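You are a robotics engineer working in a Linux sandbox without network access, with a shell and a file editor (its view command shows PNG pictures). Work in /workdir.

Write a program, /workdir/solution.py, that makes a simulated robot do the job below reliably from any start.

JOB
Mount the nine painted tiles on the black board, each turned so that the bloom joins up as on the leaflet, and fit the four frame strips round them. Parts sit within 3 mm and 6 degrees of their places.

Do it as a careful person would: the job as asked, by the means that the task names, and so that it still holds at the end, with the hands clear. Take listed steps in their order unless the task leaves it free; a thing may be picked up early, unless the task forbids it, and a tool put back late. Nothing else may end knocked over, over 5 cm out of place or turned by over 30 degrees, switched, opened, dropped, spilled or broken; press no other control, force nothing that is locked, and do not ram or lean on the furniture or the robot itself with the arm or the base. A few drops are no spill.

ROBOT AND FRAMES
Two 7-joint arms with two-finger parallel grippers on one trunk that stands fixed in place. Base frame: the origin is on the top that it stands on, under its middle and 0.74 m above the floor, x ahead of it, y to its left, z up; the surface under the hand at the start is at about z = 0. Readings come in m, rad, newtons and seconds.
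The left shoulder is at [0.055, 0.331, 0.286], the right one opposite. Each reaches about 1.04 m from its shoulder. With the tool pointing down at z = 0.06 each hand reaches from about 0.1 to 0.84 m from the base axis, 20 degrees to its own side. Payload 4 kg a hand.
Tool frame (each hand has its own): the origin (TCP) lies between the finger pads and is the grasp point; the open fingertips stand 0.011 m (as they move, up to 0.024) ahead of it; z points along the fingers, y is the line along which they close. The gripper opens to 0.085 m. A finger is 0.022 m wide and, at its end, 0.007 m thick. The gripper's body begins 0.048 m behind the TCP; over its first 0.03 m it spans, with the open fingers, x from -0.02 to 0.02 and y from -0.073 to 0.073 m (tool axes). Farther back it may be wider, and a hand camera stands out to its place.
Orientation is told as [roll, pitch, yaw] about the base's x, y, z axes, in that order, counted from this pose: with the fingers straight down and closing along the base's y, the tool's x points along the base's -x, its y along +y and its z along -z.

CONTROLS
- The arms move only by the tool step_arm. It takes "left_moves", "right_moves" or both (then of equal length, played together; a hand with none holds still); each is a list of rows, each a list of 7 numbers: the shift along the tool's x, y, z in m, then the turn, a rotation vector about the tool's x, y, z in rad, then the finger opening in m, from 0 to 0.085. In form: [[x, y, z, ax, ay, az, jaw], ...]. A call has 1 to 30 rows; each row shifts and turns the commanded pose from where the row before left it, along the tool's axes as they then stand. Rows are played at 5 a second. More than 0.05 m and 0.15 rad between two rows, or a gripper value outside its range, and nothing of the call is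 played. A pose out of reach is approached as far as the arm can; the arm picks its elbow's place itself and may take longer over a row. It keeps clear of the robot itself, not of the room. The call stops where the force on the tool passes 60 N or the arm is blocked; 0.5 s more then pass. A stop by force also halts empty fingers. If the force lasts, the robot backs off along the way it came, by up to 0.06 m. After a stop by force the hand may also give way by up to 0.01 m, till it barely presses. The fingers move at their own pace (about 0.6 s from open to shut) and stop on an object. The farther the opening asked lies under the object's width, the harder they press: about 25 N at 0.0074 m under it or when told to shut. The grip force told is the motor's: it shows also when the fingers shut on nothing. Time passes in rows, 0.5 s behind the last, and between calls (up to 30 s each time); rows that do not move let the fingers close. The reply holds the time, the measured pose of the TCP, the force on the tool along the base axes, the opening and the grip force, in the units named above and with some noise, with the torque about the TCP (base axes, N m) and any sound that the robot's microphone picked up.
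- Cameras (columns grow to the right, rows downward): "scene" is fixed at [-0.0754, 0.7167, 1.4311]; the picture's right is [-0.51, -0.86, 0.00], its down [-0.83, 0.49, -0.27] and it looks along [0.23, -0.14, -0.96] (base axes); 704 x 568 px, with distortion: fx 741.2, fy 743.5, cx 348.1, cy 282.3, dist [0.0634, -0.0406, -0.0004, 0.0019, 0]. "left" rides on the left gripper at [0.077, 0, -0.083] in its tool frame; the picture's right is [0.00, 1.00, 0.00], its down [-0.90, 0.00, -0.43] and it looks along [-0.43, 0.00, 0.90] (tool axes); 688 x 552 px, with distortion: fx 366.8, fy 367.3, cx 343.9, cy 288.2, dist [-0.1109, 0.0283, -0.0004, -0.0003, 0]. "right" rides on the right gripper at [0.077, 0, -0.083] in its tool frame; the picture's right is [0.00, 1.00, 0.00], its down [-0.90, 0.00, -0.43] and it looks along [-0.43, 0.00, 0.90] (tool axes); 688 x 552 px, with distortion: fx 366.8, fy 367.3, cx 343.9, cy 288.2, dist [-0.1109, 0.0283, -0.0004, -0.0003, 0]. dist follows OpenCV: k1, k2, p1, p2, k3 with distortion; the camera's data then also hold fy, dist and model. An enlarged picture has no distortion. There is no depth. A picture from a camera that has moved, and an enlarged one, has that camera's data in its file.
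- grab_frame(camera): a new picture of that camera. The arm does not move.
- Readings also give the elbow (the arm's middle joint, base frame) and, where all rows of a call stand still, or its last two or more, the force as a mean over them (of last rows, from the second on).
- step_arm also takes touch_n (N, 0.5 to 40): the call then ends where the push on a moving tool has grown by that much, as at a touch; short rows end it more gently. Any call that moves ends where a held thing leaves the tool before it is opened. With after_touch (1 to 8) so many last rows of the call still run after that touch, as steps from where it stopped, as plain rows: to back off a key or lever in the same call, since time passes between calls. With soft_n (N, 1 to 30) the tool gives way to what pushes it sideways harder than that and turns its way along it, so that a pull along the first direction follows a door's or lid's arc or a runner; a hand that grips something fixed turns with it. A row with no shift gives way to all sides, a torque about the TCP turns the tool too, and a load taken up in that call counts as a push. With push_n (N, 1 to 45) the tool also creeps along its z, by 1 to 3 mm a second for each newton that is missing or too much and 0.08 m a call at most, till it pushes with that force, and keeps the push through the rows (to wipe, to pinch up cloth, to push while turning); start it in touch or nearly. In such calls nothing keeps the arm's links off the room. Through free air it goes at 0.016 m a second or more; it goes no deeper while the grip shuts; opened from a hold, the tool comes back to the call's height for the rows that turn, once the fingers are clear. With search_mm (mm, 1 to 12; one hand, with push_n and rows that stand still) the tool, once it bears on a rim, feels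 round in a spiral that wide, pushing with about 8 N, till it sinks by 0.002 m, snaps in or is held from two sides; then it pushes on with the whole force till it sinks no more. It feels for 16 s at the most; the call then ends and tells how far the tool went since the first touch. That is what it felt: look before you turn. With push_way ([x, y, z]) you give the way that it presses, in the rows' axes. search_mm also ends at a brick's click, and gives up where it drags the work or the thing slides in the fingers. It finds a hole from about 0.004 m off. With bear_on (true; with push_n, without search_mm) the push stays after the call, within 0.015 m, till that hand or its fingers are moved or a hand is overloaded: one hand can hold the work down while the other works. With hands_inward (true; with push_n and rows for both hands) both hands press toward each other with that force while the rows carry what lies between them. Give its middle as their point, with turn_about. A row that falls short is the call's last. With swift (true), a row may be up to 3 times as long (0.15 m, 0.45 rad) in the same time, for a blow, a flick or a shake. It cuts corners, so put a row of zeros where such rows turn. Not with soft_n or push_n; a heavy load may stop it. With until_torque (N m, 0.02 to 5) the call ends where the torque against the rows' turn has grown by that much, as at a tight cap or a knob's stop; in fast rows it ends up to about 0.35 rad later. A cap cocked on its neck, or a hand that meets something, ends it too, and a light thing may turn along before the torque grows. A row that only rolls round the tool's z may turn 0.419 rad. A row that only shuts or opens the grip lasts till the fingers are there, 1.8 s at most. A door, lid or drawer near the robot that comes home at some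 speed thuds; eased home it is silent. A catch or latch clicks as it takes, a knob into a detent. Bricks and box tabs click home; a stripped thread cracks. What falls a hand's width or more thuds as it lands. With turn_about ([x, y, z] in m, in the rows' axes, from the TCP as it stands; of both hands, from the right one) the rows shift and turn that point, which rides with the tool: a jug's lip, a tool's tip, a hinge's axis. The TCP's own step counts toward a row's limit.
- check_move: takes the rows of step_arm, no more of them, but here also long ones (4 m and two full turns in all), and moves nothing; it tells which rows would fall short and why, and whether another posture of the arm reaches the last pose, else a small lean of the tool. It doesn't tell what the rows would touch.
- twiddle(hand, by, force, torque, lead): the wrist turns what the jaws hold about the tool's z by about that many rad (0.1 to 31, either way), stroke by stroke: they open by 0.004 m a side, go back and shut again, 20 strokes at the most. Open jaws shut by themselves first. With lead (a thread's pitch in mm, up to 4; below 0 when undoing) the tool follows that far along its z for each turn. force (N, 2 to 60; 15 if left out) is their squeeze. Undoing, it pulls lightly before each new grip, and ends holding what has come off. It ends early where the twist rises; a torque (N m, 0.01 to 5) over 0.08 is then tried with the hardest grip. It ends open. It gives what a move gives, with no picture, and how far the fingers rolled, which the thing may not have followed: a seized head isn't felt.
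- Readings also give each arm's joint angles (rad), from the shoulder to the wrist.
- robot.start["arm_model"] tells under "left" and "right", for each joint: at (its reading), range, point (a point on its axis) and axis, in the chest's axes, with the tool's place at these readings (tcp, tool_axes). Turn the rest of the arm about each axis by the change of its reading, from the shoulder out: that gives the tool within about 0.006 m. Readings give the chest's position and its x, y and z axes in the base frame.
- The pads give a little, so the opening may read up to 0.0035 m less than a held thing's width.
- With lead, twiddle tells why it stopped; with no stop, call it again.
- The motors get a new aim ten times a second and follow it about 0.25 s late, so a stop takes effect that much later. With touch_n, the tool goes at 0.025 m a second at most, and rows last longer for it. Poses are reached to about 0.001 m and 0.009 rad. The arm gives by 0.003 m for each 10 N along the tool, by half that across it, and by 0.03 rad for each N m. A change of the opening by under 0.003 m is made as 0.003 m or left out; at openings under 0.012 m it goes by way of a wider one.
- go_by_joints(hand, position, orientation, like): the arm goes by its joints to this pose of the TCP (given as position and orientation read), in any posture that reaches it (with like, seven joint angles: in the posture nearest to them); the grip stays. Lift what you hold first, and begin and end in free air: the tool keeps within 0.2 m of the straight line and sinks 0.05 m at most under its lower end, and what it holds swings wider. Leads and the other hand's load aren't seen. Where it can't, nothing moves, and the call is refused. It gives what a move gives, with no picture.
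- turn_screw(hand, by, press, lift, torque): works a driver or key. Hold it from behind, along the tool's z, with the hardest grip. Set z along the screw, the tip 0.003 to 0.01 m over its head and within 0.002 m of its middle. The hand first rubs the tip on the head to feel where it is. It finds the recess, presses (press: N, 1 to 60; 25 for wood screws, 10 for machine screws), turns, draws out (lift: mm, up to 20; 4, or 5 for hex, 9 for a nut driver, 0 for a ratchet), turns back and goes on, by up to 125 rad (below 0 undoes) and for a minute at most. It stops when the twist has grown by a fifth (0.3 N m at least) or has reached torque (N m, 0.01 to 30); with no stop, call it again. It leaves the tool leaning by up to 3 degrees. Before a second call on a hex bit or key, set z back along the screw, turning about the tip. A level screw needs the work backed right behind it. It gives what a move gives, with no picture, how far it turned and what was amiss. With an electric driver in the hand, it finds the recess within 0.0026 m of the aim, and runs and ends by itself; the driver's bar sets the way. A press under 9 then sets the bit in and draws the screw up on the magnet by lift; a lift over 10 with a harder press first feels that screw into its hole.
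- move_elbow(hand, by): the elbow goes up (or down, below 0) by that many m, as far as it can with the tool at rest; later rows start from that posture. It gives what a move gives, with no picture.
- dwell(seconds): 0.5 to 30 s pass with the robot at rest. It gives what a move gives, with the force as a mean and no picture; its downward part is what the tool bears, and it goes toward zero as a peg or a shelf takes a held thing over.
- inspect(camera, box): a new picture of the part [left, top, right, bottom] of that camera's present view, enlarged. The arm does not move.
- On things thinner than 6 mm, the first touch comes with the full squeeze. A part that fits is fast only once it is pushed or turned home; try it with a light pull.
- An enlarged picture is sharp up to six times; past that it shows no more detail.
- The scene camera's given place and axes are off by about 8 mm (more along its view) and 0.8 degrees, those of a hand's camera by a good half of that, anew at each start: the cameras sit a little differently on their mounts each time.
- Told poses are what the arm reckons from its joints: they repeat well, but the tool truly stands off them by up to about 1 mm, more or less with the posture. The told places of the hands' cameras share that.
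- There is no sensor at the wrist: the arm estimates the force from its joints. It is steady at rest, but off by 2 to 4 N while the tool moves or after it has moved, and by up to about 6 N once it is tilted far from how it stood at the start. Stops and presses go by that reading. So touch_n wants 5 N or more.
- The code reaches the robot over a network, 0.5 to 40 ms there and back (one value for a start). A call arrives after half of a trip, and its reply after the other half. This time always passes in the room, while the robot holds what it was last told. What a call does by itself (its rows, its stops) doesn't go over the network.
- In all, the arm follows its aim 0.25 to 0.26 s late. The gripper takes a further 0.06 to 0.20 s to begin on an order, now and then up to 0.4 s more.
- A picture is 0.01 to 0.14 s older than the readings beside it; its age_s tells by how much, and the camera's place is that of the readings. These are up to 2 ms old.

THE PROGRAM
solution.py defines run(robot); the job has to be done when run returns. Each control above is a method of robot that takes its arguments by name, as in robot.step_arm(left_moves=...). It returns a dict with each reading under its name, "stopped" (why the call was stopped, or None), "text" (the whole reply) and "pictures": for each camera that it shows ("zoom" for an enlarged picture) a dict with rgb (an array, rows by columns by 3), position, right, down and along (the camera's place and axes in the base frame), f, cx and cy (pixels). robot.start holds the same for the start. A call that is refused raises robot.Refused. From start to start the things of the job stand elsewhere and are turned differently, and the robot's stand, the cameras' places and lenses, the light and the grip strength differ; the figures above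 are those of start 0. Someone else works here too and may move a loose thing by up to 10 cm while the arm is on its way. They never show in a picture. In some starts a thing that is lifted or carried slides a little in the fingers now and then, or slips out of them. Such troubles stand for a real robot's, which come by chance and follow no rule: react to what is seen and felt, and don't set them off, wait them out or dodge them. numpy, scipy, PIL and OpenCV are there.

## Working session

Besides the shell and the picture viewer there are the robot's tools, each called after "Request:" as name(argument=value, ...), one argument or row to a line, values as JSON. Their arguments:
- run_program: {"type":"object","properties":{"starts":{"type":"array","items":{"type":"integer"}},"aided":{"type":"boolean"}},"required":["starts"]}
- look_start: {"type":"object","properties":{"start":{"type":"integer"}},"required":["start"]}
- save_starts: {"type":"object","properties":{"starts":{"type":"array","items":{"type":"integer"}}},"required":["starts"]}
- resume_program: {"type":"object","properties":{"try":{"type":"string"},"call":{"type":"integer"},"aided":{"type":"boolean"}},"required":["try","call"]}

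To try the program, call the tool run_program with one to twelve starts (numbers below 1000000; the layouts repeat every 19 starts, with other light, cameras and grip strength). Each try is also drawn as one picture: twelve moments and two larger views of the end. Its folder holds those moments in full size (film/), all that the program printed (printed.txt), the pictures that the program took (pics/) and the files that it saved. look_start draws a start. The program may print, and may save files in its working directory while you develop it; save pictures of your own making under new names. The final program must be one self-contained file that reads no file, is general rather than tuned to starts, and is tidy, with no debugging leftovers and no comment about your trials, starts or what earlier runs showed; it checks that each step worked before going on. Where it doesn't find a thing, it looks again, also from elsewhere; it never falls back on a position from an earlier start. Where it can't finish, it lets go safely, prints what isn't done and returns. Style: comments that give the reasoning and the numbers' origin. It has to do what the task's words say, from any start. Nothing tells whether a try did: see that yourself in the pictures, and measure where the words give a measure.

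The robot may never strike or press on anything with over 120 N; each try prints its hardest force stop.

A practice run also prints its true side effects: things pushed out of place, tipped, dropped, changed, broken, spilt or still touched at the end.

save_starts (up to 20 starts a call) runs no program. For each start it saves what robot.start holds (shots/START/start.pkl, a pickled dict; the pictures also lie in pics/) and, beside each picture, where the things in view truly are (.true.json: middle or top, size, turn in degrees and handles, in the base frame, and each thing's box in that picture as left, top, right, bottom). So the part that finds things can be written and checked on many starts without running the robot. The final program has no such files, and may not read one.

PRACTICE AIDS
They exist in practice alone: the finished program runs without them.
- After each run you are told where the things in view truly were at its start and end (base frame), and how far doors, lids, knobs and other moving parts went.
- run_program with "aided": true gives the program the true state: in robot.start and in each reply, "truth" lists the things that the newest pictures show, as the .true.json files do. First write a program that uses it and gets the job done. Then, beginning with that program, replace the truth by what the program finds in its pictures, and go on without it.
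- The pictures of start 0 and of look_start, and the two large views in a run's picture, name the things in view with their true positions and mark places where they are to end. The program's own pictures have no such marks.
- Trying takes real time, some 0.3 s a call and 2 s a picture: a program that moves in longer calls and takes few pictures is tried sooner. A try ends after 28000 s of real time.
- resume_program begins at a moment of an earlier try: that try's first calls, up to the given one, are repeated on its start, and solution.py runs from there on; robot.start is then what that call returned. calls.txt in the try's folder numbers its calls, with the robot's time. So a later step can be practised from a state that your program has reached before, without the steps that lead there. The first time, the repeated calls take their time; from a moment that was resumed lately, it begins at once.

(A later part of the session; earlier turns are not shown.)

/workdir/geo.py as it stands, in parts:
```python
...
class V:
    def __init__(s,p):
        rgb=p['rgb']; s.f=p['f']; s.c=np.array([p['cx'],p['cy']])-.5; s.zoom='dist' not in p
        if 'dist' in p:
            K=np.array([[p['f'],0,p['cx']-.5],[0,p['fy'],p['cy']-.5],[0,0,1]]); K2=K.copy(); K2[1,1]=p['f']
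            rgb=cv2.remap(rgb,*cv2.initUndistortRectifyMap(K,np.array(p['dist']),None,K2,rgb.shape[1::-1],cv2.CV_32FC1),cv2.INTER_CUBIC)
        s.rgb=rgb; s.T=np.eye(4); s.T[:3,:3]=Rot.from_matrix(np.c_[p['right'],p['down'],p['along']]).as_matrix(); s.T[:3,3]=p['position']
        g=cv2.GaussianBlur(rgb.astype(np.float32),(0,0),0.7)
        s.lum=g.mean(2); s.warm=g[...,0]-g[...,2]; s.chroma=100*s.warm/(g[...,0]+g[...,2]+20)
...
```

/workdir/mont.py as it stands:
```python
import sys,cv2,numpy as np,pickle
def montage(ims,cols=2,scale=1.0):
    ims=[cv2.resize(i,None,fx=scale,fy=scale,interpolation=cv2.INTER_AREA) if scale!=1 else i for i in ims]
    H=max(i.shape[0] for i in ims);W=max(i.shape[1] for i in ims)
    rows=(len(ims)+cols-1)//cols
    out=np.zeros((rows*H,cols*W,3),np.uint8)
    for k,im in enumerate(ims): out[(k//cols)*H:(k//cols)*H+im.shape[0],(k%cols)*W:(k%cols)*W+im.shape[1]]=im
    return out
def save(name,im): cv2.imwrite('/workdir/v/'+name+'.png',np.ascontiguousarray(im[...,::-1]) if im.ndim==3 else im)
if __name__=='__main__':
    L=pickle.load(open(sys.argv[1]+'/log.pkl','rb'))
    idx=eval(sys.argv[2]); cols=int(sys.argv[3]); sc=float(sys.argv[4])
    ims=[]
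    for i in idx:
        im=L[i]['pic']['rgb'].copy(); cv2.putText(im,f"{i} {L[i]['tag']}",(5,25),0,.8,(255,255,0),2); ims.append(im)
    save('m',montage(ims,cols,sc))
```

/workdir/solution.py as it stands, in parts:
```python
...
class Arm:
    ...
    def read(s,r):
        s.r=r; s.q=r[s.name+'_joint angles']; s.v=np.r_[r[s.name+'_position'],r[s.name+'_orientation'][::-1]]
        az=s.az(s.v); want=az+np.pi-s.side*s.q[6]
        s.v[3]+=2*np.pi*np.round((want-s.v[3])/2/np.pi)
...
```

View /workdir/v/m.png

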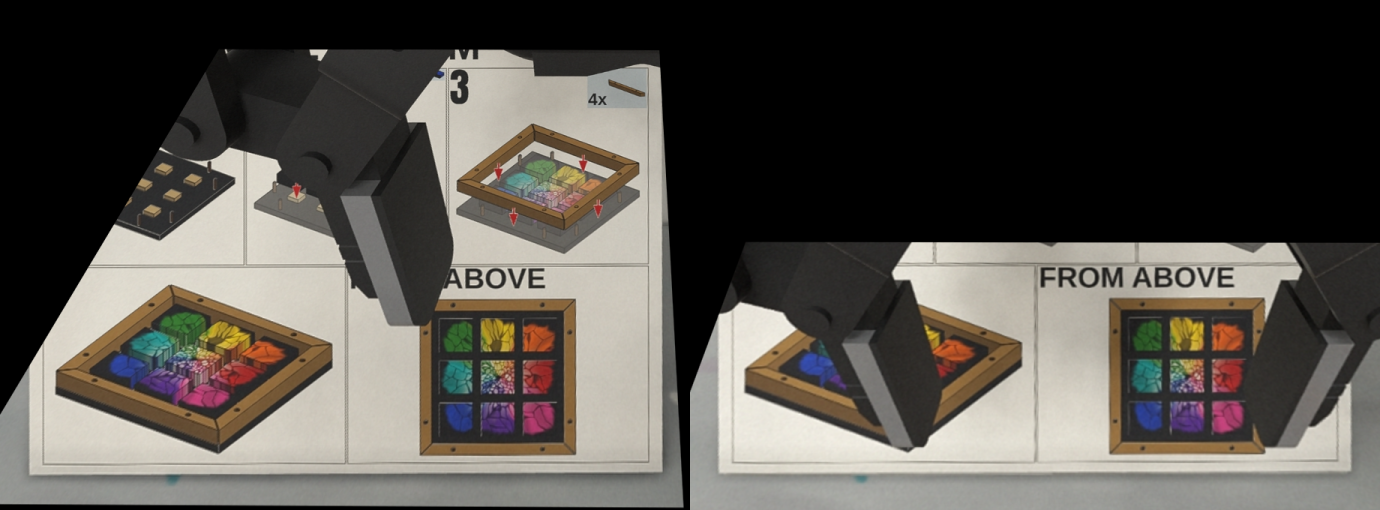

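```bash
cd /workdir; mkdir -p src; cat > src/a_head.py <<'E'
"""Mounts the nine bloom tiles on the black board and fits the four frame strips round them.

1. Both hands sweep the table with their cameras, find the board and the parts, and read the
   leaflet's view FROM ABOVE, which gives each tile's painting, place and turn.
2. A hand calibrates its camera on the board before it touches anything.
3. The tiles, then the strips, are moved one by one. Each move is planned clear of all that is
   known; the part is measured again before the grasp, in the fingers, and on the board.
   A part that is not found seated afterwards simply counts as loose again.

Lengths are in m and angles in rad. A pose is a 4 x 4 matrix in the base frame, or the six
numbers x, y, z, yaw, pitch, roll.
"""
import itertools
from dataclasses import dataclass

import cv2
import numpy as np
from scipy.spatial.transform import Rotation

QUARTER = np.pi / 2

# The kit, as measured with the hand cameras.
BOARD, BOARD_TOP = 0.244, 0.013
PITCH, PEG, PEG_TOP, PEG_CHAMFER = 0.066, 0.024, 0.0225, 0.0025
DOWEL_ALONG, DOWEL_OUT, DOWEL_RADIUS, DOWEL_TOP = 0.070, 0.113, 0.003, 0.035
TILE = np.array([0.052, 0.052, 0.020])
STRIP = np.array([0.242, 0.018, 0.022])
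HOLE_RADIUS = 0.0038
CELLS = [(column * PITCH, row * PITCH) for row in (1, 0, -1) for column in (-1, 0, 1)]

# The leaflet is an A3 card that leans back; its view FROM ABOVE is a square low on its right.
CARD_WIDTH, CARD_LENGTH, CARD_LEAN = 0.42, 0.30, np.radians(30)
PANEL, PANEL_HEIGHT, PANEL_RIGHT = 0.103, 0.060, 0.101

# The clock face of the kit next door lies on a rest and can overhang a strip.
DISC_RADIUS, DISC_BOTTOM, DISC_TOP = 0.09, 0.045, 0.051


# ---------------------------------------------------------------- geometry

def rigid(x=0.0, y=0.0, z=0.0, yaw=0.0, pitch=0.0, roll=0.0):
    (cy, cp, cr), (sy, sp, sr) = np.cos([yaw, pitch, roll]), np.sin([yaw, pitch, roll])
    return np.array([[cy * cp, cy * sp * sr - sy * cr, cy * sp * cr + sy * sr, x],
                     [sy * cp, sy * sp * sr + cy * cr, sy * sp * cr - cy * sr, y],
                     [-sp, cp * sr, cp * cr, z],
                     [0.0, 0.0, 0.0, 1.0]])


def numbers(pose):
    """The inverse of rigid()."""
    return np.r_[pose[:3, 3], np.arctan2(pose[1, 0], pose[0, 0]),
                 -np.arcsin(np.clip(pose[2, 0], -1, 1)), np.arctan2(pose[2, 1], pose[2, 2])]


def inverse(pose):
    return np.linalg.inv(pose)


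def apply(pose, points):
    return np.asarray(points) @ pose[:3, :3].T + pose[:3, 3]


def apart(a, b):
    """The distance and the angle between two poses."""
    cosine = (np.trace(a[:3, :3].T @ b[:3, :3]) - 1) / 2
    return np.linalg.norm(a[:3, 3] - b[:3, 3]), np.arccos(np.clip(cosine, -1, 1))


def nearest_turn(angle, to, period=2 * np.pi):
    """The angle plus as many periods as bring it closest to another."""
    return angle + period * np.round((to - angle) / period)


def corners(low, high):
    return np.array(list(itertools.product(*zip(low, high))))


def square(side, *heights):
    half = side / 2
    return np.array([(x, y, z) for x in (-half, half) for y in (-half, half) for z in heights])


def circle(radius, *heights, count=16):
    turns = np.linspace(0, 2 * np.pi, count, endpoint=False)
    return np.array([(radius * np.cos(t), radius * np.sin(t), z) for t in turns for z in heights])


def lattice(low, high, spacing):
    """Points that fill a box, its faces included."""
    axes = [np.linspace(a, b, int(np.ceil((b - a) / spacing)) + 1) for a, b in zip(low, high)]
    return np.stack(np.meshgrid(*axes), -1).reshape(-1, len(axes))


# The board's frame lies on the table under its middle, x and y as right and up on the leaflet.
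# A part's frame is at its middle: a tile's axes are the board's once it is mounted, and a
# strip's y points to its long side. Each solid below is the convex hull of its points.
SLAB = square(BOARD, 0, BOARD_TOP)
PEGS = [np.r_[square(PEG, BOARD_TOP, PEG_TOP - PEG_CHAMFER), square(PEG - 2 * PEG_CHAMFER, PEG_TOP)]
        + (x, y, 0) for x, y in CELLS]
DOWELS = [apply(rigid(yaw=k * QUARTER) @ rigid(x, DOWEL_OUT), circle(DOWEL_RADIUS, BOARD_TOP, DOWEL_TOP - 0.0005))
          for k in range(4) for x in (-DOWEL_ALONG, DOWEL_ALONG)]
TILE_BODY = corners(-TILE / 2, TILE / 2)
STRIP_BODY = np.array([(x - np.sign(x) * STRIP[1] * (y < 0), y, z) for x, y, z in corners(-STRIP / 2, STRIP / 2)])
HOLES = [circle(HOLE_RADIUS, STRIP[2] / 2) + (x, 0, 0) for x in (-DOWEL_ALONG, DOWEL_ALONG)]
TILE_PLACES = [rigid(x, y, BOARD_TOP + TILE[2] / 2) for x, y in CELLS]
STRIP_PLACES = [rigid(yaw=k * QUARTER) @ rigid(0, DOWEL_OUT, BOARD_TOP + STRIP[2] / 2) for k in range(4)]


# ---------------------------------------------------------------- the hand's shape

DOWN = np.diag([-1.0, 1.0, -1.0, 1.0])  # the tool's axes at orientation [0, 0, 0]
OPEN = 0.085
THIN_END = 0.006  # a finger is its bare pad only over this last length


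def fingertip(opening):
    """How far the tips stand ahead of the TCP: they swing on 57 mm links, from 11 to 24.5 mm."""
    return np.sqrt(0.0571 ** 2 - (opening / 2 - 0.0055) ** 2) - 0.0325


def finger_boxes(opening):
    """Pad, backing and knuckle of both fingers, and the palm: (low, high) in the tool frame."""
    y, tip = opening / 2, fingertip(opening)
    finger = [((-0.011, y, tip - 0.038), (0.011, y + 0.0065, tip)),
              ((-0.008, y, tip - 0.038), (0.008, y + 0.0135, tip - THIN_END)),
              ((-0.020, y, tip - 0.062), (0.020, y + 0.035, tip - 0.038))]
    mirrored = [((a[0], -b[1], a[2]), (b[0], -a[1], b[2])) for a, b in finger]
    return finger + mirrored + [((-0.020, -0.074, -0.095), (0.020, 0.074, -0.048))]


WRIST_BOXES = [((-0.040, -0.045, -0.350), (0.040, 0.045, -0.085)),  # body and wrist
               ((0.035, -0.018, -0.135), (0.100, 0.018, -0.083)),  # camera on its stalk
               ((0.035, -0.047, -0.180), (0.080, 0.047, -0.135)),  # housing behind the camera
               ((-0.060, -0.016, -0.130), (-0.035, 0.016, -0.088))]  # box opposite the camera


E
cat > src/b_vision.py <<'E'
# ---------------------------------------------------------------- pictures

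def blur(image, sigma):
    return cv2.GaussianBlur(image, (0, 0), sigma)


def camera_pose(picture):
    pose = np.eye(4)
    pose[:3, :3] = Rotation.from_matrix(np.c_[picture["right"], picture["down"], picture["along"]]).as_matrix()
    pose[:3, 3] = picture["position"]
    return pose


class View:
    """A hand camera's picture, free of distortion, with the pose that it was taken from."""

    def __init__(self, picture, arm):
        self.arm, self.told, self.f = arm, camera_pose(picture), picture["f"]
        self.zoom = self.f / arm.lens["f"]
        self.centre = np.array([picture["cx"], picture["cy"]]) - 0.5  # told from a pixel's corner
        rgb = picture["rgb"]
        self.free = np.ones(rgb.shape[:2], np.uint8)
        if "dist" in picture:
            lens = np.array([[self.f, 0, self.centre[0]], [0, picture["fy"], self.centre[1]], [0, 0, 1]])
            border = 40  # straightening a barrel lens pushes the picture's rim outward
            self.centre = self.centre + border
            plain = np.array([[self.f, 0, self.centre[0]], [0, self.f, self.centre[1]], [0, 0, 1]])
            size = (rgb.shape[1] + 2 * border, rgb.shape[0] + 2 * border)
            maps = cv2.initUndistortRectifyMap(lens, np.asarray(picture["dist"]), None, plain, size, cv2.CV_32FC1)
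            rgb = cv2.remap(rgb, *maps, cv2.INTER_CUBIC, borderMode=cv2.BORDER_REPLICATE)
            self.free = cv2.remap(self.free, *maps, cv2.INTER_NEAREST)
        self.rgb = rgb
        margin = 0.0015 if arm.calibrated else 0.007  # the told mount is some 5 mm off
        for low, high in finger_boxes(arm.opening):
            box = corners(np.subtract(low, margin), np.add(high, margin))
            self.free = self.without(apply(self.tool, box))

    @property
    def pose(self):
        return self.told @ self.arm.correction

    @property
    def tool(self):
        """The tool's pose at the moment of the picture, finer than the readings give it."""
        return self.told @ inverse(self.arm.mount)

    def pixels(self, in_camera):
        return in_camera[..., :2] / np.maximum(in_camera[..., 2:], 0.005) * self.f + self.centre

    def project(self, points):
        return self.pixels(apply(inverse(self.pose), points))

    def at_height(self, pixels, z):
        """Where the rays through some pixels come down to the height(s) z."""
        pose = self.pose
        rays = np.c_[(np.asarray(pixels, float) - self.centre) / self.f, np.ones(len(pixels))] @ pose[:3, :3].T
        return pose[:3, 3] + rays * ((z - pose[2, 3]) / np.minimum(rays[:, 2], -0.01))[:, None]

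    def without(self, *solids):
        """The mask of usable pixels, less those that some solids cover."""
        free = self.free.copy()
        for solid in solids:
            hull = cv2.convexHull(np.clip(self.project(solid), -2e4, 2e4).astype(np.int32))
            cv2.fillConvexPoly(free, hull, 0)
        return free

    def shows(self, points):
        """The share of some points that lie in the usable picture."""
        return sample(self.free, self.project(points)[None], nearest=True).mean()

    def channel(self, name):
        """A grey picture in which one kind of thing is high and its surroundings are low."""
        red, green, blue = cv2.split(blur(self.rgb.astype(np.float32), 0.7))
        most, least = np.maximum(np.maximum(red, green), blue), np.minimum(np.minimum(red, green), blue)
        if name == "dark":
            return -most / max(np.median(most[self.free > 0]), 60.0)
        if name == "colour":
            return (most - least) / (most + 20)
        if name == "ink":  # the blue is weak in the oak's print and in black alike
            return -blue / 150
        # Warmth, as a ratio, holds in shade. Oak has about 0.4; the cap keeps paint from outdoing it.
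        warm = np.clip((red - blue) / (red + blue + 20), -0.05, 0.42) / 0.4
        if name == "oak":  # green lies 0.6 of the way from blue to red, unlike in red or yellow paint
            return warm * np.exp(-((green - blue) / np.maximum(red - blue, 5) - 0.6) ** 2 / 0.06)
        return warm


def sample(image, pixels, nearest=False):
    pixels = np.clip(pixels, -1e4, 1e4).astype(np.float32)
    return cv2.remap(image, pixels[..., 0], pixels[..., 1], cv2.INTER_NEAREST if nearest else cv2.INTER_LINEAR)


def plane_grid(half, spacing):
    """x and y of a square grid round the origin; x grows with the columns, y with the rows."""
    steps = np.arange(-round(half / spacing), round(half / spacing) + 1) * spacing
    return np.meshgrid(steps, steps)


def scan(view, image, z, shape, half, yaws, spacing, count):
    """The best few (score, pose) of a flat shape at height z anywhere in a picture.

    shape(x, y) gives two masks: where the image should be high and where it should be low.
    The score is the difference of the two means, taken in a map of the table from above.
    """
    middle = view.at_height([view.centre - (0, 0.2 * view.f)], z)[0]
    x, y = plane_grid(min(0.5, 1.3 * np.linalg.norm(middle - view.pose[:3, 3])), spacing)
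    x, y = x + middle[0], y + middle[1]
    pixels = view.project(np.stack([x, y, np.full_like(x, z)], -1))
    seen = sample(view.free, pixels, nearest=True) > 0
    if not seen.any():
        return []
    top = sample(image, pixels)
    top = np.where(seen, top - np.median(top[seen]), 0).astype(np.float32)  # unseen counts as table
    u, v = plane_grid(half, spacing)
    best, best_yaw = np.full(top.shape, -np.inf), np.zeros(top.shape)
    for yaw in yaws:
        high, low = shape(u * np.cos(yaw) + v * np.sin(yaw), v * np.cos(yaw) - u * np.sin(yaw))
        score = cv2.filter2D(top, -1, (high / high.sum() - low / low.sum()).astype(np.float32),
                             borderType=cv2.BORDER_CONSTANT)
        best_yaw[score > best] = yaw
        best = np.maximum(best, score)
    found = []
    for _ in range(count):
        at = np.unravel_index(best.argmax(), best.shape)
        found.append((best[at], rigid(x[at], y[at], 0, best_yaw[at])))
        high, _ = shape(*apply(inverse(found[-1][1]), np.stack([x, y, 0 * x], -1))[..., :2].transpose(2, 0, 1))
        hull = cv2.convexHull(cv2.findNonZero(high.astype(np.uint8)))
        best[cv2.dilate(cv2.fillConvexPoly(np.zeros(top.shape, np.uint8), hull, 1), np.ones((5, 5))) > 0] = -np.inf
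    return found


# ---------------------------------------------------------------- fitting outlines

def gauss_newton(residual, x, spread, noise, steps, scale=np.inf):
    """Least squares with a prior x = 0 +- spread; a spread of 0 fixes that number.

    Residuals well beyond `scale` are outliers and lose their weight.
    """
    free = np.flatnonzero(spread)
    x, prior = x.copy(), 1 / np.asarray(spread, float)[free] ** 2
    for _ in range(steps):
        r = residual(x)
        slopes = np.array([(residual(x + 1e-4 * np.eye(len(x))[i]) - r) / 1e-4 for i in free])
        weighted = slopes / (1 + (r / scale) ** 2) / noise ** 2
        x[free] -= np.linalg.solve(weighted @ slopes.T + np.diag(prior), weighted @ r + prior * x[free])
    return x


def outline_edges(view, image, free, solid, to_camera, reach):
    """Looks across a convex solid's outline for the place where the image falls off.

    Returns points on the solid's edges, their outward normals in the picture, the pixels found
    and which of them are real edges. Stretches that are hidden or out of view are left out.
    """
    pixels = view.pixels(apply(to_camera, solid))
    hull = cv2.convexHull(np.clip(pixels, -1e4, 1e4).astype(np.float32), returnPoints=False)[:, 0]
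    points, normals = [], []
    for i, j in zip(hull, np.roll(hull, -1)):
        along = pixels[j] - pixels[i]
        length = max(np.linalg.norm(along), 1e-6)
        count = int(np.clip(length / (5 * view.zoom), 1, 60))
        points.append(solid[i] + np.outer((np.arange(count) + 0.5) / count, solid[j] - solid[i]))
        normals.append(np.tile([along[1] / length, -along[0] / length], (count, 1)))
    points, normals = np.concatenate(points), np.concatenate(normals)
    step = 0.5 * max(1.0, view.zoom / 2)
    offsets = np.arange(-round(reach / step) - 3, round(reach / step) + 4) * step
    lines = view.pixels(apply(to_camera, points))[:, None] + offsets[:, None] * normals[:, None]
    seen = sample(free, lines, nearest=True).all(1)
    if not seen.any():
        return points[seen], normals[seen], normals[seen], seen[seen]
    points, normals, lines = points[seen], normals[seen], lines[seen]
    profile = sample(image, lines)
    fall, offsets = profile[:, :-4] - profile[:, 4:], offsets[2:-2]
    peak = (fall * (1 - 0.4 * (offsets / reach) ** 2))[:, 1:-1].argmax(1) + 1  # nearer edges count more
    before, top, after = (fall[np.arange(len(peak)), peak + k] for k in (-1, 0, 1))
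    offset = offsets[peak] + step * np.clip(0.5 * (before - after) / np.minimum(before - 2 * top + after, -1e-6), -1, 1)
    real = (top > 0.06) & (top >= before) & (top >= after)  # grain stays under 0.06 in all channels
    return points, normals, lines[:, lines.shape[1] // 2] + offset[:, None] * normals, real


def fit_outlines(views, groups, locate, spread, reaches, covers=()):
    """Moves a model till its outlines lie on the edges in some pictures.

    groups: (channel, solids). locate(view, x) is the model's pose in that camera for the unknowns
    x, whose prior is 0 +- spread. Each round looks for edges within the next of `reaches` (in m),
    but not where `covers` hide the model. Blur makes an outline seem a little wider or narrower,
    so each group's swelling is an unknown too.
    Returns x and, for each group, how many outline points are in view and how many of them fit.
    """
    size = len(spread)
    x, spread = np.zeros(size + len(groups)), np.r_[spread, [0.6] * len(groups)]
    images = [[view.channel(name) for name, _ in groups] for view in views]
    masks = [view.without(*covers) for view in views]
    for reach in reaches:
        edges = []
        for view, channels, free in zip(views, images, masks):
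            to_camera = locate(view, x[:size])
            for g, (_, solids) in enumerate(groups):
                depths = [max(apply(to_camera, solid.mean(0))[2], 0.08) for solid in solids]
                found = [outline_edges(view, channels[g], free, solid, to_camera, max(reach * view.f / depth, 2.5))
                         for solid, depth in zip(solids, depths)]
                edges.append((view, g, *map(np.concatenate, zip(*found))))
        group = np.concatenate([np.full(len(edge[2]), edge[1]) for edge in edges])
        real = np.concatenate([edge[5] for edge in edges])

        def misses(x):  # in pixels of the plain picture
            return np.concatenate([
                (((view.pixels(apply(locate(view, x[:size]), points)) - pixels) * normals).sum(1) + x[size + g])
                / view.zoom for view, g, points, normals, pixels, _ in edges])

        if real.sum() >= 10:
            # Neighbouring points share their errors: all together count as about 20 of 0.3 px.
            x = gauss_newton(lambda x: misses(x)[real], x, spread, 0.3 * np.sqrt(real.sum() / 20), 4,
                             scale=max(0.5, 300 * reach))
    fits = real & (abs(misses(x)) < 1.0)
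    return x[:size], np.bincount(group, minlength=len(groups)), np.bincount(group[fits], minlength=len(groups))


def fit_pose(view, groups, pose, spread, reaches, covers=()):
    """fit_outlines for one thing in one picture; the spread is along the thing's own axes."""
    to_camera = inverse(view.pose) @ pose
    x, seen, fits = fit_outlines([view], groups, lambda _, x: to_camera @ rigid(*x), spread, reaches, covers)
    return pose @ rigid(*x), seen, fits


FLAT = (0.02, 0.02, 0, 0.2, 0, 0)  # the spread of a thing that lies flat at a known height
FREE = (0.02, 0.02, 0.02, 0.2, 0.2, 0.2)
WIDE, NARROW = (0.008, 0.005, 0.003, 0.0015, 0.0015), (0.003, 0.0015, 0.0015)
BOARD_OUTLINES = [("dark", [SLAB]), ("warm", PEGS), ("warm", DOWELS)]
STRIP_OUTLINES = [("warm", [STRIP_BODY]), ("dark", HOLES)]


# ---------------------------------------------------------------- finding the things

def board_guesses(view):
    """Dark between the nine cells and along the rim; lighter on the cells, bare or tiled, and round it."""
    def shape(x, y):
        out = np.maximum(abs(x), abs(y))
        off_cell = np.maximum(abs(x - nearest_turn(0, x, PITCH)), abs(y - nearest_turn(0, y, PITCH)))
        cell = (off_cell < PEG / 2) & (out < 1.5 * PITCH)
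        dark = (out < BOARD / 2) & ((off_cell > TILE[0] / 2) | (out > 1.5 * PITCH))
        return dark, cell | ((out > BOARD / 2) & (out < BOARD / 2 + 0.008))
    return scan(view, view.channel("dark"), BOARD_TOP + 0.004, shape, 0.19, np.radians(np.arange(0, 90, 3)), 0.004, 2)


def strip_guesses(view):
    """A band of oak with something else on both sides and beyond its ends."""
    def shape(x, y):
        band = (abs(x) < 0.11) & (abs(y) < 0.009)
        beside = (abs(x) < 0.11) & (abs(abs(y) - 0.021) < 0.004)
        return band, beside | ((abs(abs(x) - 0.135) < 0.015) & (abs(y) < 0.009))
    return scan(view, view.channel("oak"), 0.75 * STRIP[2], shape, 0.152, np.radians(np.arange(0, 180, 3)), 0.004, 6)


def find_disc(view):
    """(quality, pose) of the clock face: a dark or coloured ring, not oak, with a round outline."""
    def shape(x, y):
        radius = np.hypot(x, y)
        return abs(radius - DISC_RADIUS + 0.012) < 0.011, abs(radius - DISC_RADIUS - 0.008) < 0.007
    image = view.channel("colour") - view.channel("oak").clip(0) + view.channel("dark")
    for _, guess in scan(view, image, DISC_TOP, shape, 0.11, [0.0], 0.004, 1):
        rim = [("green", [circle(DISC_RADIUS, DISC_TOP, count=64)])]
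        pose, seen, fits = fit_pose(view, rim, guess, (0.02, 0.02, 0.004, 0, 0, 0), WIDE)
        if seen[0] >= 40 and fits[0] >= 0.75 * seen[0]:
            return fits[0], pose
    return 0, None


PANEL_CORNERS = np.array([(-1, -1, 0), (-1, 1, 0), (1, 1, 0), (1, -1, 0)]) * PANEL / 2
PANEL_ON_CARD = rigid(0, 0, PANEL_HEIGHT, roll=QUARTER - CARD_LEAN)


def find_panel(view):
    """The pose of the leaflet's view FROM ABOVE (x right, y up the card), or None.

    Of all four-cornered patches of ink only this one is a square of the right size when its
    corners are set at the heights that they have on the leaning card.
    """
    model = apply(PANEL_ON_CARD, PANEL_CORNERS)
    blue, best = view.rgb[..., 2], (0.004, None)
    for level in (60, 85, 110, 135):
        ink = cv2.morphologyEx((blue < level).astype(np.uint8), cv2.MORPH_OPEN, np.ones((2, 2)))
        for contour in cv2.findContours(ink, cv2.RETR_LIST, cv2.CHAIN_APPROX_SIMPLE)[0]:
            hull = cv2.convexHull(contour)
            area = cv2.contourArea(contour)
            if area < 900 or area < 0.9 * cv2.contourArea(hull):
                continue
            quad = cv2.approxPolyDP(hull, 0.03 * cv2.arcLength(hull, True), True)[:, 0]
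            for shift in range(4 if len(quad) == 4 else 0):
                seen = view.at_height(np.roll(quad, shift, 0), model[:, 2])[:, :2] @ (1, 1j)
                flat = model[:, :2] @ (1, 1j)
                yaw = np.angle(np.vdot(flat, seen - seen.mean()))
                miss = abs(seen - seen.mean() - flat * np.exp(1j * yaw)).max()
                pose = rigid(seen.mean().real, seen.mean().imag, 0, yaw) @ PANEL_ON_CARD
                if miss < best[0] and view.shows(apply(pose, 1.1 * PANEL_CORNERS)) == 1 and is_framed(view, pose):
                    best = (miss, pose)
    return best[1]


def is_framed(view, panel):
    """Whether a panel shows oak all round and colour in its nine cells."""
    scale = PANEL / BOARD
    frame = np.concatenate([apply(place, [(x, 0, 0) for x in (-0.04, 0, 0.04)]) for place in STRIP_PLACES])
    cells = np.array([(x + 0.01, y + 0.01, 0) for x, y in CELLS])
    warm, colour = (sample(view.channel(name), view.project(apply(panel, points * (scale, scale, 0)))[None])
                    for name, points in (("warm", frame), ("colour", cells)))
    return np.mean(warm > 0.5) > 0.8 and np.median(colour) > 0.4


# ---------------------------------------------------------------- the tiles' paintings

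SAMPLES = 48  # a painting is compared on 48 x 48 points ...
PAINTED = 0.048  # ... over its inner 48 mm, as the leaflet draws lines along the tiles' edges


def cut_out(view, rgb, top, side=PAINTED):
    """The picture of a square in the xy plane of the pose `top`, and which points of it are seen."""
    quad = view.project(apply(top, np.array([(-1, -1, 0), (1, -1, 0), (1, 1, 0), (-1, 1, 0)]) * side / 2))
    size = 2 * SAMPLES
    warp = cv2.getPerspectiveTransform(np.float32([(0, 0), (size, 0), (size, size), (0, size)]) - 0.5, np.float32(quad))
    fine = cv2.warpPerspective(rgb, warp, (size, size), flags=cv2.INTER_LINEAR | cv2.WARP_INVERSE_MAP)
    return cv2.resize(fine, (SAMPLES, SAMPLES), interpolation=cv2.INTER_AREA)


def pattern(patch, sigma):
    """A patch's lines at one scale, evened out in contrast, so that shade and sheen drop out."""
    lines = blur(patch, sigma) - blur(patch, 3 * sigma)
    return lines / np.sqrt(blur((lines ** 2).mean(2), 4 * sigma) + 9.0)[..., None]  # 3 grey levels are grain


def unit(rows):
    rows = rows - rows.mean(-1, keepdims=True)
    return rows / (np.linalg.norm(rows, axis=-1, keepdims=True) + 1e-6)


TILE_TOP = rigid(z=TILE[2] / 2)


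def fit_painting(view, painting, pose, spread, sigmas=(3.0, 1.5, 0.8)):
    """Moves a tile till its painting matches the picture, from coarse to fine: (pose, correlation)."""
    rgb, x = view.rgb.astype(np.float32), np.zeros(6)
    for sigma in sigmas:
        wanted = unit(pattern(painting, sigma).ravel())

        def misses(x):
            return unit(pattern(cut_out(view, rgb, pose @ TILE_TOP @ rigid(*x)), sigma).ravel()) - wanted

        x = gauss_newton(misses, x, spread, 0.05, 5)
    return pose @ TILE_TOP @ rigid(*x) @ inverse(TILE_TOP), 1 - (misses(x) ** 2).sum() / 2


class Bloom:
    """The nine paintings, cut from an enlarged picture of the leaflet's view FROM ABOVE."""

    YAWS = np.radians(np.arange(0, 360, 10))
    SPACING = 0.0025

    def __init__(self, view, panel):
        scale, rgb = PANEL / BOARD, view.rgb.astype(np.float32)
        self.paintings = [cut_out(view, rgb, panel @ rigid(x * scale, y * scale), PAINTED * scale) for x, y in CELLS]
        # For a first guess, each painting's inner disc is kept coarsely, in every turn.
        x, y = plane_grid(PAINTED / 2, self.SPACING)
        self.disc = np.hypot(x, y) < PAINTED / 2
        turned = np.exp(-1j * self.YAWS)[:, None] * (x + 1j * y)[self.disc]
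        pixels = (np.stack([turned.real, turned.imag], -1) / PAINTED * SAMPLES + (SAMPLES - 1) / 2).clip(0, SAMPLES - 1)
        self.discs = np.array([unit(sample(blur(p, 1.5), pixels).reshape(len(self.YAWS), -1)) for p in self.paintings])

    def guesses(self, view):
        """(correlation, tile number, pose) for each patch of colour that is a tile's size."""
        def shape(x, y):
            return np.hypot(x, y) < 0.022, abs(np.hypot(x, y) - 0.045) < 0.008

        found, reach, rgb = [], 6, view.rgb.astype(np.float32)
        x, y = plane_grid(PAINTED / 2 + reach * self.SPACING, self.SPACING)
        for score, spot in scan(view, view.channel("colour"), TILE[2], shape, 0.056, [0.0], 0.004, 20):
            if score < 0.05:
                break
            smooth = blur(rgb, 0.001 * view.f / np.linalg.norm(spot[:3, 3] - view.pose[:3, 3]))
            top = sample(smooth, view.project(apply(spot, np.stack([x, y, np.full_like(x, TILE[2])], -1))))
            windows = np.lib.stride_tricks.sliding_window_view(top, self.disc.shape, (0, 1))
            match = unit(windows.transpose(0, 1, 3, 4, 2)[:, :, self.disc].reshape(*windows.shape[:2], -1))
            match = np.tensordot(self.discs, match, (2, 2))
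            number = match.max((1, 2, 3)).argmax()
            for _ in range(2):  # the best turn, and the best that is well apart from it
                turn, row, column = np.unravel_index(match[number].argmax(), match[number].shape)
                pose = spot @ rigid((column - reach) * self.SPACING, (row - reach) * self.SPACING, TILE[2] / 2, self.YAWS[turn])
                found.append((match[number, turn, row, column], number, pose))
                match[number, (turn + np.arange(-3, 4)) % len(self.YAWS)] = -1
        return sorted(found, key=lambda guess: -guess[0])


E
sed -i 's/        if name == "ink":  # the blue.*/        if name in ("no blue", "no green"):  # oak print and black lack blue, purple and black lack green/; s/            return -blue \/ 150/            return -(blue if name == "no blue" else green) \/ 150/; s/rim = \[("green"/rim = [("no green"/' src/b_vision.py
cat > off.py <<'E'
import pickle,glob,time,json,sys
for f in ('a_head','b_vision'): exec(compile(open(f'/workdir/src/{f}.py').read(),f,'exec'))
from mont import montage,save
class FArm:
    calibrated=False; opening=.085
    def __init__(s,l):
        s.lens=l['pic']; s.correction=np.eye(4); s.mount=inverse(rigid(*l['v'])@DOWN)@camera_pose(l['pic'])
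def load(run):
    L=pickle.load(open(run+'/log.pkl','rb')); arms={}; T={}
    for l in L:
        arms.setdefault(l['hand'],FArm(l))
        for t in l['truth']: T[(t['name'],tuple(t['centre']))]=t
    return [View(l['pic'],arms[l['hand']]) for l in L],list(T.values())
RUNS=sorted(glob.glob('/workdir/runs/00[67]_*'))
def err(pose,T,name,period=360):
    c=[t for t in T if name in t['name']]; t=min(c,key=lambda t:np.hypot(*(np.array(t['centre'][:2])-pose[:2,3])))
    return np.hypot(*(np.array(t['centre'][:2])-pose[:2,3]))*1e3,(np.degrees(numbers(pose)[3])-t['yaw']+period/2)%period-period/2
E
cat > t1.py <<'E'
from off import *
for run in RUNS:
    vs,T=load(run); t0=time.time(); out=[];o2=[];o3=[]
    for i,v in enumerate(vs):
        for sc,g in board_guesses(v)[:1]:
            p,seen,fits=fit_pose(v,BOARD_OUTLINES,g,(.02,.02,.004,.2,0,0),WIDE)
            e=err(p,T,'board',90)
            if e[0]<30 or fits.sum()>.4*seen.sum(): out.append(f"{i}:{sc:.2f} {fits[0]}/{seen[0]} {fits[1]}/{seen[1]} e{e[0]:.0f},{e[1]:.1f}")
        q,d=find_disc(v)
        if d is not None: o2.append(f"{i}:{q} e{err(d,T,'clock face')[0]:.0f}")
        p=find_panel(v)
        if p is not None:
            c=p@inverse(PANEL_ON_CARD)@rigid(-PANEL_RIGHT,0.062)
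            o3.append(f"{i}:"+("e%.0f,%.1f"%err(c,T,'leaflet') if any('leaflet' in t['name'] for t in T) else str(np.round(numbers(c)[[0,1,3]],2))))
    print(run[-9:],round(time.time()-t0,1),'BOARD',' | '.join(out)); print('    DISC',' '.join(o2),'  PANEL',' '.join(o3))
E
python3 t1.py
```

```text
06_start0 4.7 BOARD 0:0.28 86/96 44/91 e4,0.0 | 2:0.59 130/157 80/162 e2,0.0 | 3:0.38 119/128 66/148 e4,0.1 | 4:0.46 110/132 78/133 e2,-0.1 | 5:0.61 161/179 102/182 e3,0.1 | 6:0.35 94/107 69/122 e2,0.0 | 13:0.19 31/43 48/77 e4,0.2
    DISC 7:48 e2 10:57 e5 12:51 e3 13:73 e5   PANEL 5:e1,0.2
06_start1 3.3 BOARD 6:0.27 76/94 18/60 e2,-0.4 | 7:0.48 111/142 48/138 e3,-0.4 | 10:0.49 156/179 71/162 e6,0.3 | 11:0.23 93/108 38/87 e8,0.4 | 12:0.51 135/154 97/162 e5,0.3 | 13:0.51 140/160 95/191 e7,0.2
    DISC 8:51 e5 9:70 e7   PANEL 7:e3,-0.3 11:e11,0.9
_start104 4.1 BOARD 4:0.41 123/134 106/162 e4,-0.1 | 6:0.49 161/175 114/162 e4,-0.1 | 7:0.31 111/128 78/138 e6,-0.2 | 12:0.35 103/117 62/107 e9,-0.4 | 13:0.58 148/182 103/174 e8,-0.3
    DISC 8:52 e7 10:48 e6 11:87 e6   PANEL 7:e3,-0.1 11:e6,0.2
_start126 4.0 BOARD 4:0.42 82/139 74/157 e8,-1.0 | 6:0.54 127/173 70/162 e9,-0.8 | 7:0.38 99/126 38/140 e7,-1.2 | 12:0.42 111/127 75/121 e4,-0.9 | 13:0.58 149/165 98/180 e5,-0.6
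    DISC 8:59 e5 10:55 e4 11:83 e5   PANEL 13:e6,-1.1
_start146 3.9 BOARD 4:0.49 147/162 83/162 e1,0.3 | 5:0.24 83/94 64/125 e2,0.3 | 6:0.55 94/104 90/150 e1,0.2 | 7:0.59 146/170 84/148 e2,0.2 | 10:0.46 105/128 80/162 e6,-0.2 | 12:0.40 80/90 64/122 e7,-0.2 | 13:0.59 142/164 78/143 e7,-0.2
    DISC 8:56 e7 9:60 e7 10:44 e9 11:99 e8   PANEL 
_start167 3.5 BOARD 4:0.44 89/123 52/159 e12,0.2 | 6:0.37 59/70 50/109 e12,0.3 | 7:0.54 132/154 54/138 e11,0.4 | 10:0.56 146/163 91/162 e3,-0.2 | 12:0.57 106/120 79/154 e5,-0.1 | 13:0.64 163/182 78/160 e5,-0.1
    DISC 8:58 e4 9:79 e4   PANEL 
7_start22 3.3 BOARD 4:0.52 139/174 77/162 e4,0.1 | 5:0.19 72/79 51/90 e5,0.0 | 6:0.49 76/85 79/148 e4,0.2 | 7:0.59 142/166 74/145 e4,0.2 | 10:0.49 159/179 97/162 e5,-0.2 | 12:0.51 102/107 90/150 e3,-0.3 | 13:0.62 166/177 94/155 e4,-0.1
    DISC 8:53 e4 9:92 e5 10:37 e3   PANEL 
7_start43 3.2 BOARD 4:0.26 57/76 79/125 e6,-0.5 | 6:0.39 118/129 55/113 e8,-0.4 | 7:0.56 157/183 76/173 e6,-0.5 | 10:0.43 63/127 87/162 e5,-0.3 | 12:0.58 130/173 59/162 e5,-0.3 | 13:0.44 103/133 45/166 e5,-0.2
    DISC 8:59 e4 9:74 e4   PANEL 11:e4,-0.9
7_start63 3.2 BOARD 4:0.44 101/120 58/157 e5,0.1 | 6:0.34 60/64 47/97 e7,0.1 | 7:0.56 127/147 61/132 e7,0.2 | 10:0.52 122/153 95/162 e10,0.1 | 11:0.39 91/113 85/154 e9,0.1 | 12:0.51 92/99 85/147 e10,0.1 | 13:0.60 161/175 90/154 e8,-0.1
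    DISC 8:55 e8 9:66 e7   PANEL 
7_start84 4.3 BOARD 4:0.53 106/166 55/162 e8,0.4 | 6:0.48 76/93 42/132 e5,0.5 | 7:0.57 131/160 44/141 e7,0.5 | 10:0.53 117/164 68/162 e6,0.6 | 12:0.47 78/87 76/145 e2,0.7 | 13:0.58 140/171 68/150 e6,0.5
    DISC 8:55 e4 9:93 e6   PANEL 
```

```bash
cd /workdir && ls && cat src/a_head.py
```

```text
fit2.py
fitboard.py
geo.py
hand.py
leaf0.py
mont.py
off.py
pics
runs
shots
solution.py
src
start0
t1.py
tab.py
v
xlib.py
"""Mounts the nine bloom tiles on the black board and fits the four frame strips round them.

1. Both hands sweep the table with their cameras, find the board and the parts, and read the
   leaflet's view FROM ABOVE, which gives each tile's painting, place and turn.
2. A hand calibrates its camera on the board before it touches anything.
3. The tiles, then the strips, are moved one by one. Each move is planned clear of all that is
   known; the part is measured again before the grasp, in the fingers, and on the board.
   A part that is not found seated afterwards simply counts as loose again.

Lengths are in m and angles in rad. A pose is a 4 x 4 matrix in the base frame, or the six
numbers x, y, z, yaw, pitch, roll.
"""
import itertools
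from dataclasses import dataclass

import cv2
import numpy as np
from scipy.spatial.transform import Rotation

QUARTER = np.pi / 2

# The kit, as measured with the hand cameras.
BOARD, BOARD_TOP = 0.244, 0.013
PITCH, PEG, PEG_TOP, PEG_CHAMFER = 0.066, 0.024, 0.0225, 0.0025
DOWEL_ALONG, DOWEL_OUT, DOWEL_RADIUS, DOWEL_TOP = 0.070, 0.113, 0.003, 0.035
TILE = np.array([0.052, 0.052, 0.020])
STRIP = np.array([0.242, 0.018, 0.022])
HOLE_RADIUS = 0.0038
CELLS = [(column * PITCH, row * PITCH) for row in (1, 0, -1) for column in (-1, 0, 1)]

# The leaflet is an A3 card that leans back; its view FROM ABOVE is a square low on its right.
CARD_WIDTH, CARD_LENGTH, CARD_LEAN = 0.42, 0.30, np.radians(30)
PANEL, PANEL_HEIGHT, PANEL_RIGHT = 0.103, 0.060, 0.101

# The clock face of the kit next door lies on a rest and can overhang a strip.
DISC_RADIUS, DISC_BOTTOM, DISC_TOP = 0.09, 0.045, 0.051


# ---------------------------------------------------------------- geometry

def rigid(x=0.0, y=0.0, z=0.0, yaw=0.0, pitch=0.0, roll=0.0):
    (cy, cp, cr), (sy, sp, sr) = np.cos([yaw, pitch, roll]), np.sin([yaw, pitch, roll])
    return np.array([[cy * cp, cy * sp * sr - sy * cr, cy * sp * cr + sy * sr, x],
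                     [sy * cp, sy * sp * sr + cy * cr, sy * sp * cr - cy * sr, y],
                     [-sp, cp * sr, cp * cr, z],
                     [0.0, 0.0, 0.0, 1.0]])


def numbers(pose):
    """The inverse of rigid()."""
    return np.r_[pose[:3, 3], np.arctan2(pose[1, 0], pose[0, 0]),
                 -np.arcsin(np.clip(pose[2, 0], -1, 1)), np.arctan2(pose[2, 1], pose[2, 2])]


def inverse(pose):
    return np.linalg.inv(pose)


def apply(pose, points):
    return np.asarray(points) @ pose[:3, :3].T + pose[:3, 3]


def apart(a, b):
    """The distance and the angle between two poses."""
    cosine = (np.trace(a[:3, :3].T @ b[:3, :3]) - 1) / 2
    return np.linalg.norm(a[:3, 3] - b[:3, 3]), np.arccos(np.clip(cosine, -1, 1))


def nearest_turn(angle, to, period=2 * np.pi):
    """The angle plus as many periods as bring it closest to another."""
    return angle + period * np.round((to - angle) / period)


def corners(low, high):
    return np.array(list(itertools.product(*zip(low, high))))


def square(side, *heights):
    half = side / 2
    return np.array([(x, y, z) for x in (-half, half) for y in (-half, half) for z in heights])


def circle(radius, *heights, count=16):
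    turns = np.linspace(0, 2 * np.pi, count, endpoint=False)
    return np.array([(radius * np.cos(t), radius * np.sin(t), z) for t in turns for z in heights])


def lattice(low, high, spacing):
    """Points that fill a box, its faces included."""
    axes = [np.linspace(a, b, int(np.ceil((b - a) / spacing)) + 1) for a, b in zip(low, high)]
    return np.stack(np.meshgrid(*axes), -1).reshape(-1, len(axes))


# The board's frame lies on the table under its middle, x and y as right and up on the leaflet.
# A part's frame is at its middle: a tile's axes are the board's once it is mounted, and a
# strip's y points to its long side. Each solid below is the convex hull of its points.
SLAB = square(BOARD, 0, BOARD_TOP)
PEGS = [np.r_[square(PEG, BOARD_TOP, PEG_TOP - PEG_CHAMFER), square(PEG - 2 * PEG_CHAMFER, PEG_TOP)]
        + (x, y, 0) for x, y in CELLS]
DOWELS = [apply(rigid(yaw=k * QUARTER) @ rigid(x, DOWEL_OUT), circle(DOWEL_RADIUS, BOARD_TOP, DOWEL_TOP - 0.0005))
          for k in range(4) for x in (-DOWEL_ALONG, DOWEL_ALONG)]
TILE_BODY = corners(-TILE / 2, TILE / 2)
STRIP_BODY = np.array([(x - np.sign(x) * STRIP[1] * (y < 0), y, z) for x, y, z in corners(-STRIP / 2, STRIP / 2)])
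HOLES = [circle(HOLE_RADIUS, STRIP[2] / 2) + (x, 0, 0) for x in (-DOWEL_ALONG, DOWEL_ALONG)]
TILE_PLACES = [rigid(x, y, BOARD_TOP + TILE[2] / 2) for x, y in CELLS]
STRIP_PLACES = [rigid(yaw=k * QUARTER) @ rigid(0, DOWEL_OUT, BOARD_TOP + STRIP[2] / 2) for k in range(4)]


# ---------------------------------------------------------------- the hand's shape

DOWN = np.diag([-1.0, 1.0, -1.0, 1.0])  # the tool's axes at orientation [0, 0, 0]
OPEN = 0.085
THIN_END = 0.006  # a finger is its bare pad only over this last length


def fingertip(opening):
    """How far the tips stand ahead of the TCP: they swing on 57 mm links, from 11 to 24.5 mm."""
    return np.sqrt(0.0571 ** 2 - (opening / 2 - 0.0055) ** 2) - 0.0325


def finger_boxes(opening):
    """Pad, backing and knuckle of both fingers, and the palm: (low, high) in the tool frame."""
    y, tip = opening / 2, fingertip(opening)
    finger = [((-0.011, y, tip - 0.038), (0.011, y + 0.0065, tip)),
              ((-0.008, y, tip - 0.038), (0.008, y + 0.0135, tip - THIN_END)),
              ((-0.020, y, tip - 0.062), (0.020, y + 0.035, tip - 0.038))]
    mirrored = [((a[0], -b[1], a[2]), (b[0], -a[1], b[2])) for a, b in finger]
    return finger + mirrored + [((-0.020, -0.074, -0.095), (0.020, 0.074, -0.048))]


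WRIST_BOXES = [((-0.040, -0.045, -0.350), (0.040, 0.045, -0.085)),  # body and wrist
               ((0.035, -0.018, -0.135), (0.100, 0.018, -0.083)),  # camera on its stalk
               ((0.035, -0.047, -0.180), (0.080, 0.047, -0.135)),  # housing behind the camera
               ((-0.060, -0.016, -0.130), (-0.035, 0.016, -0.088))]  # box opposite the camera
```

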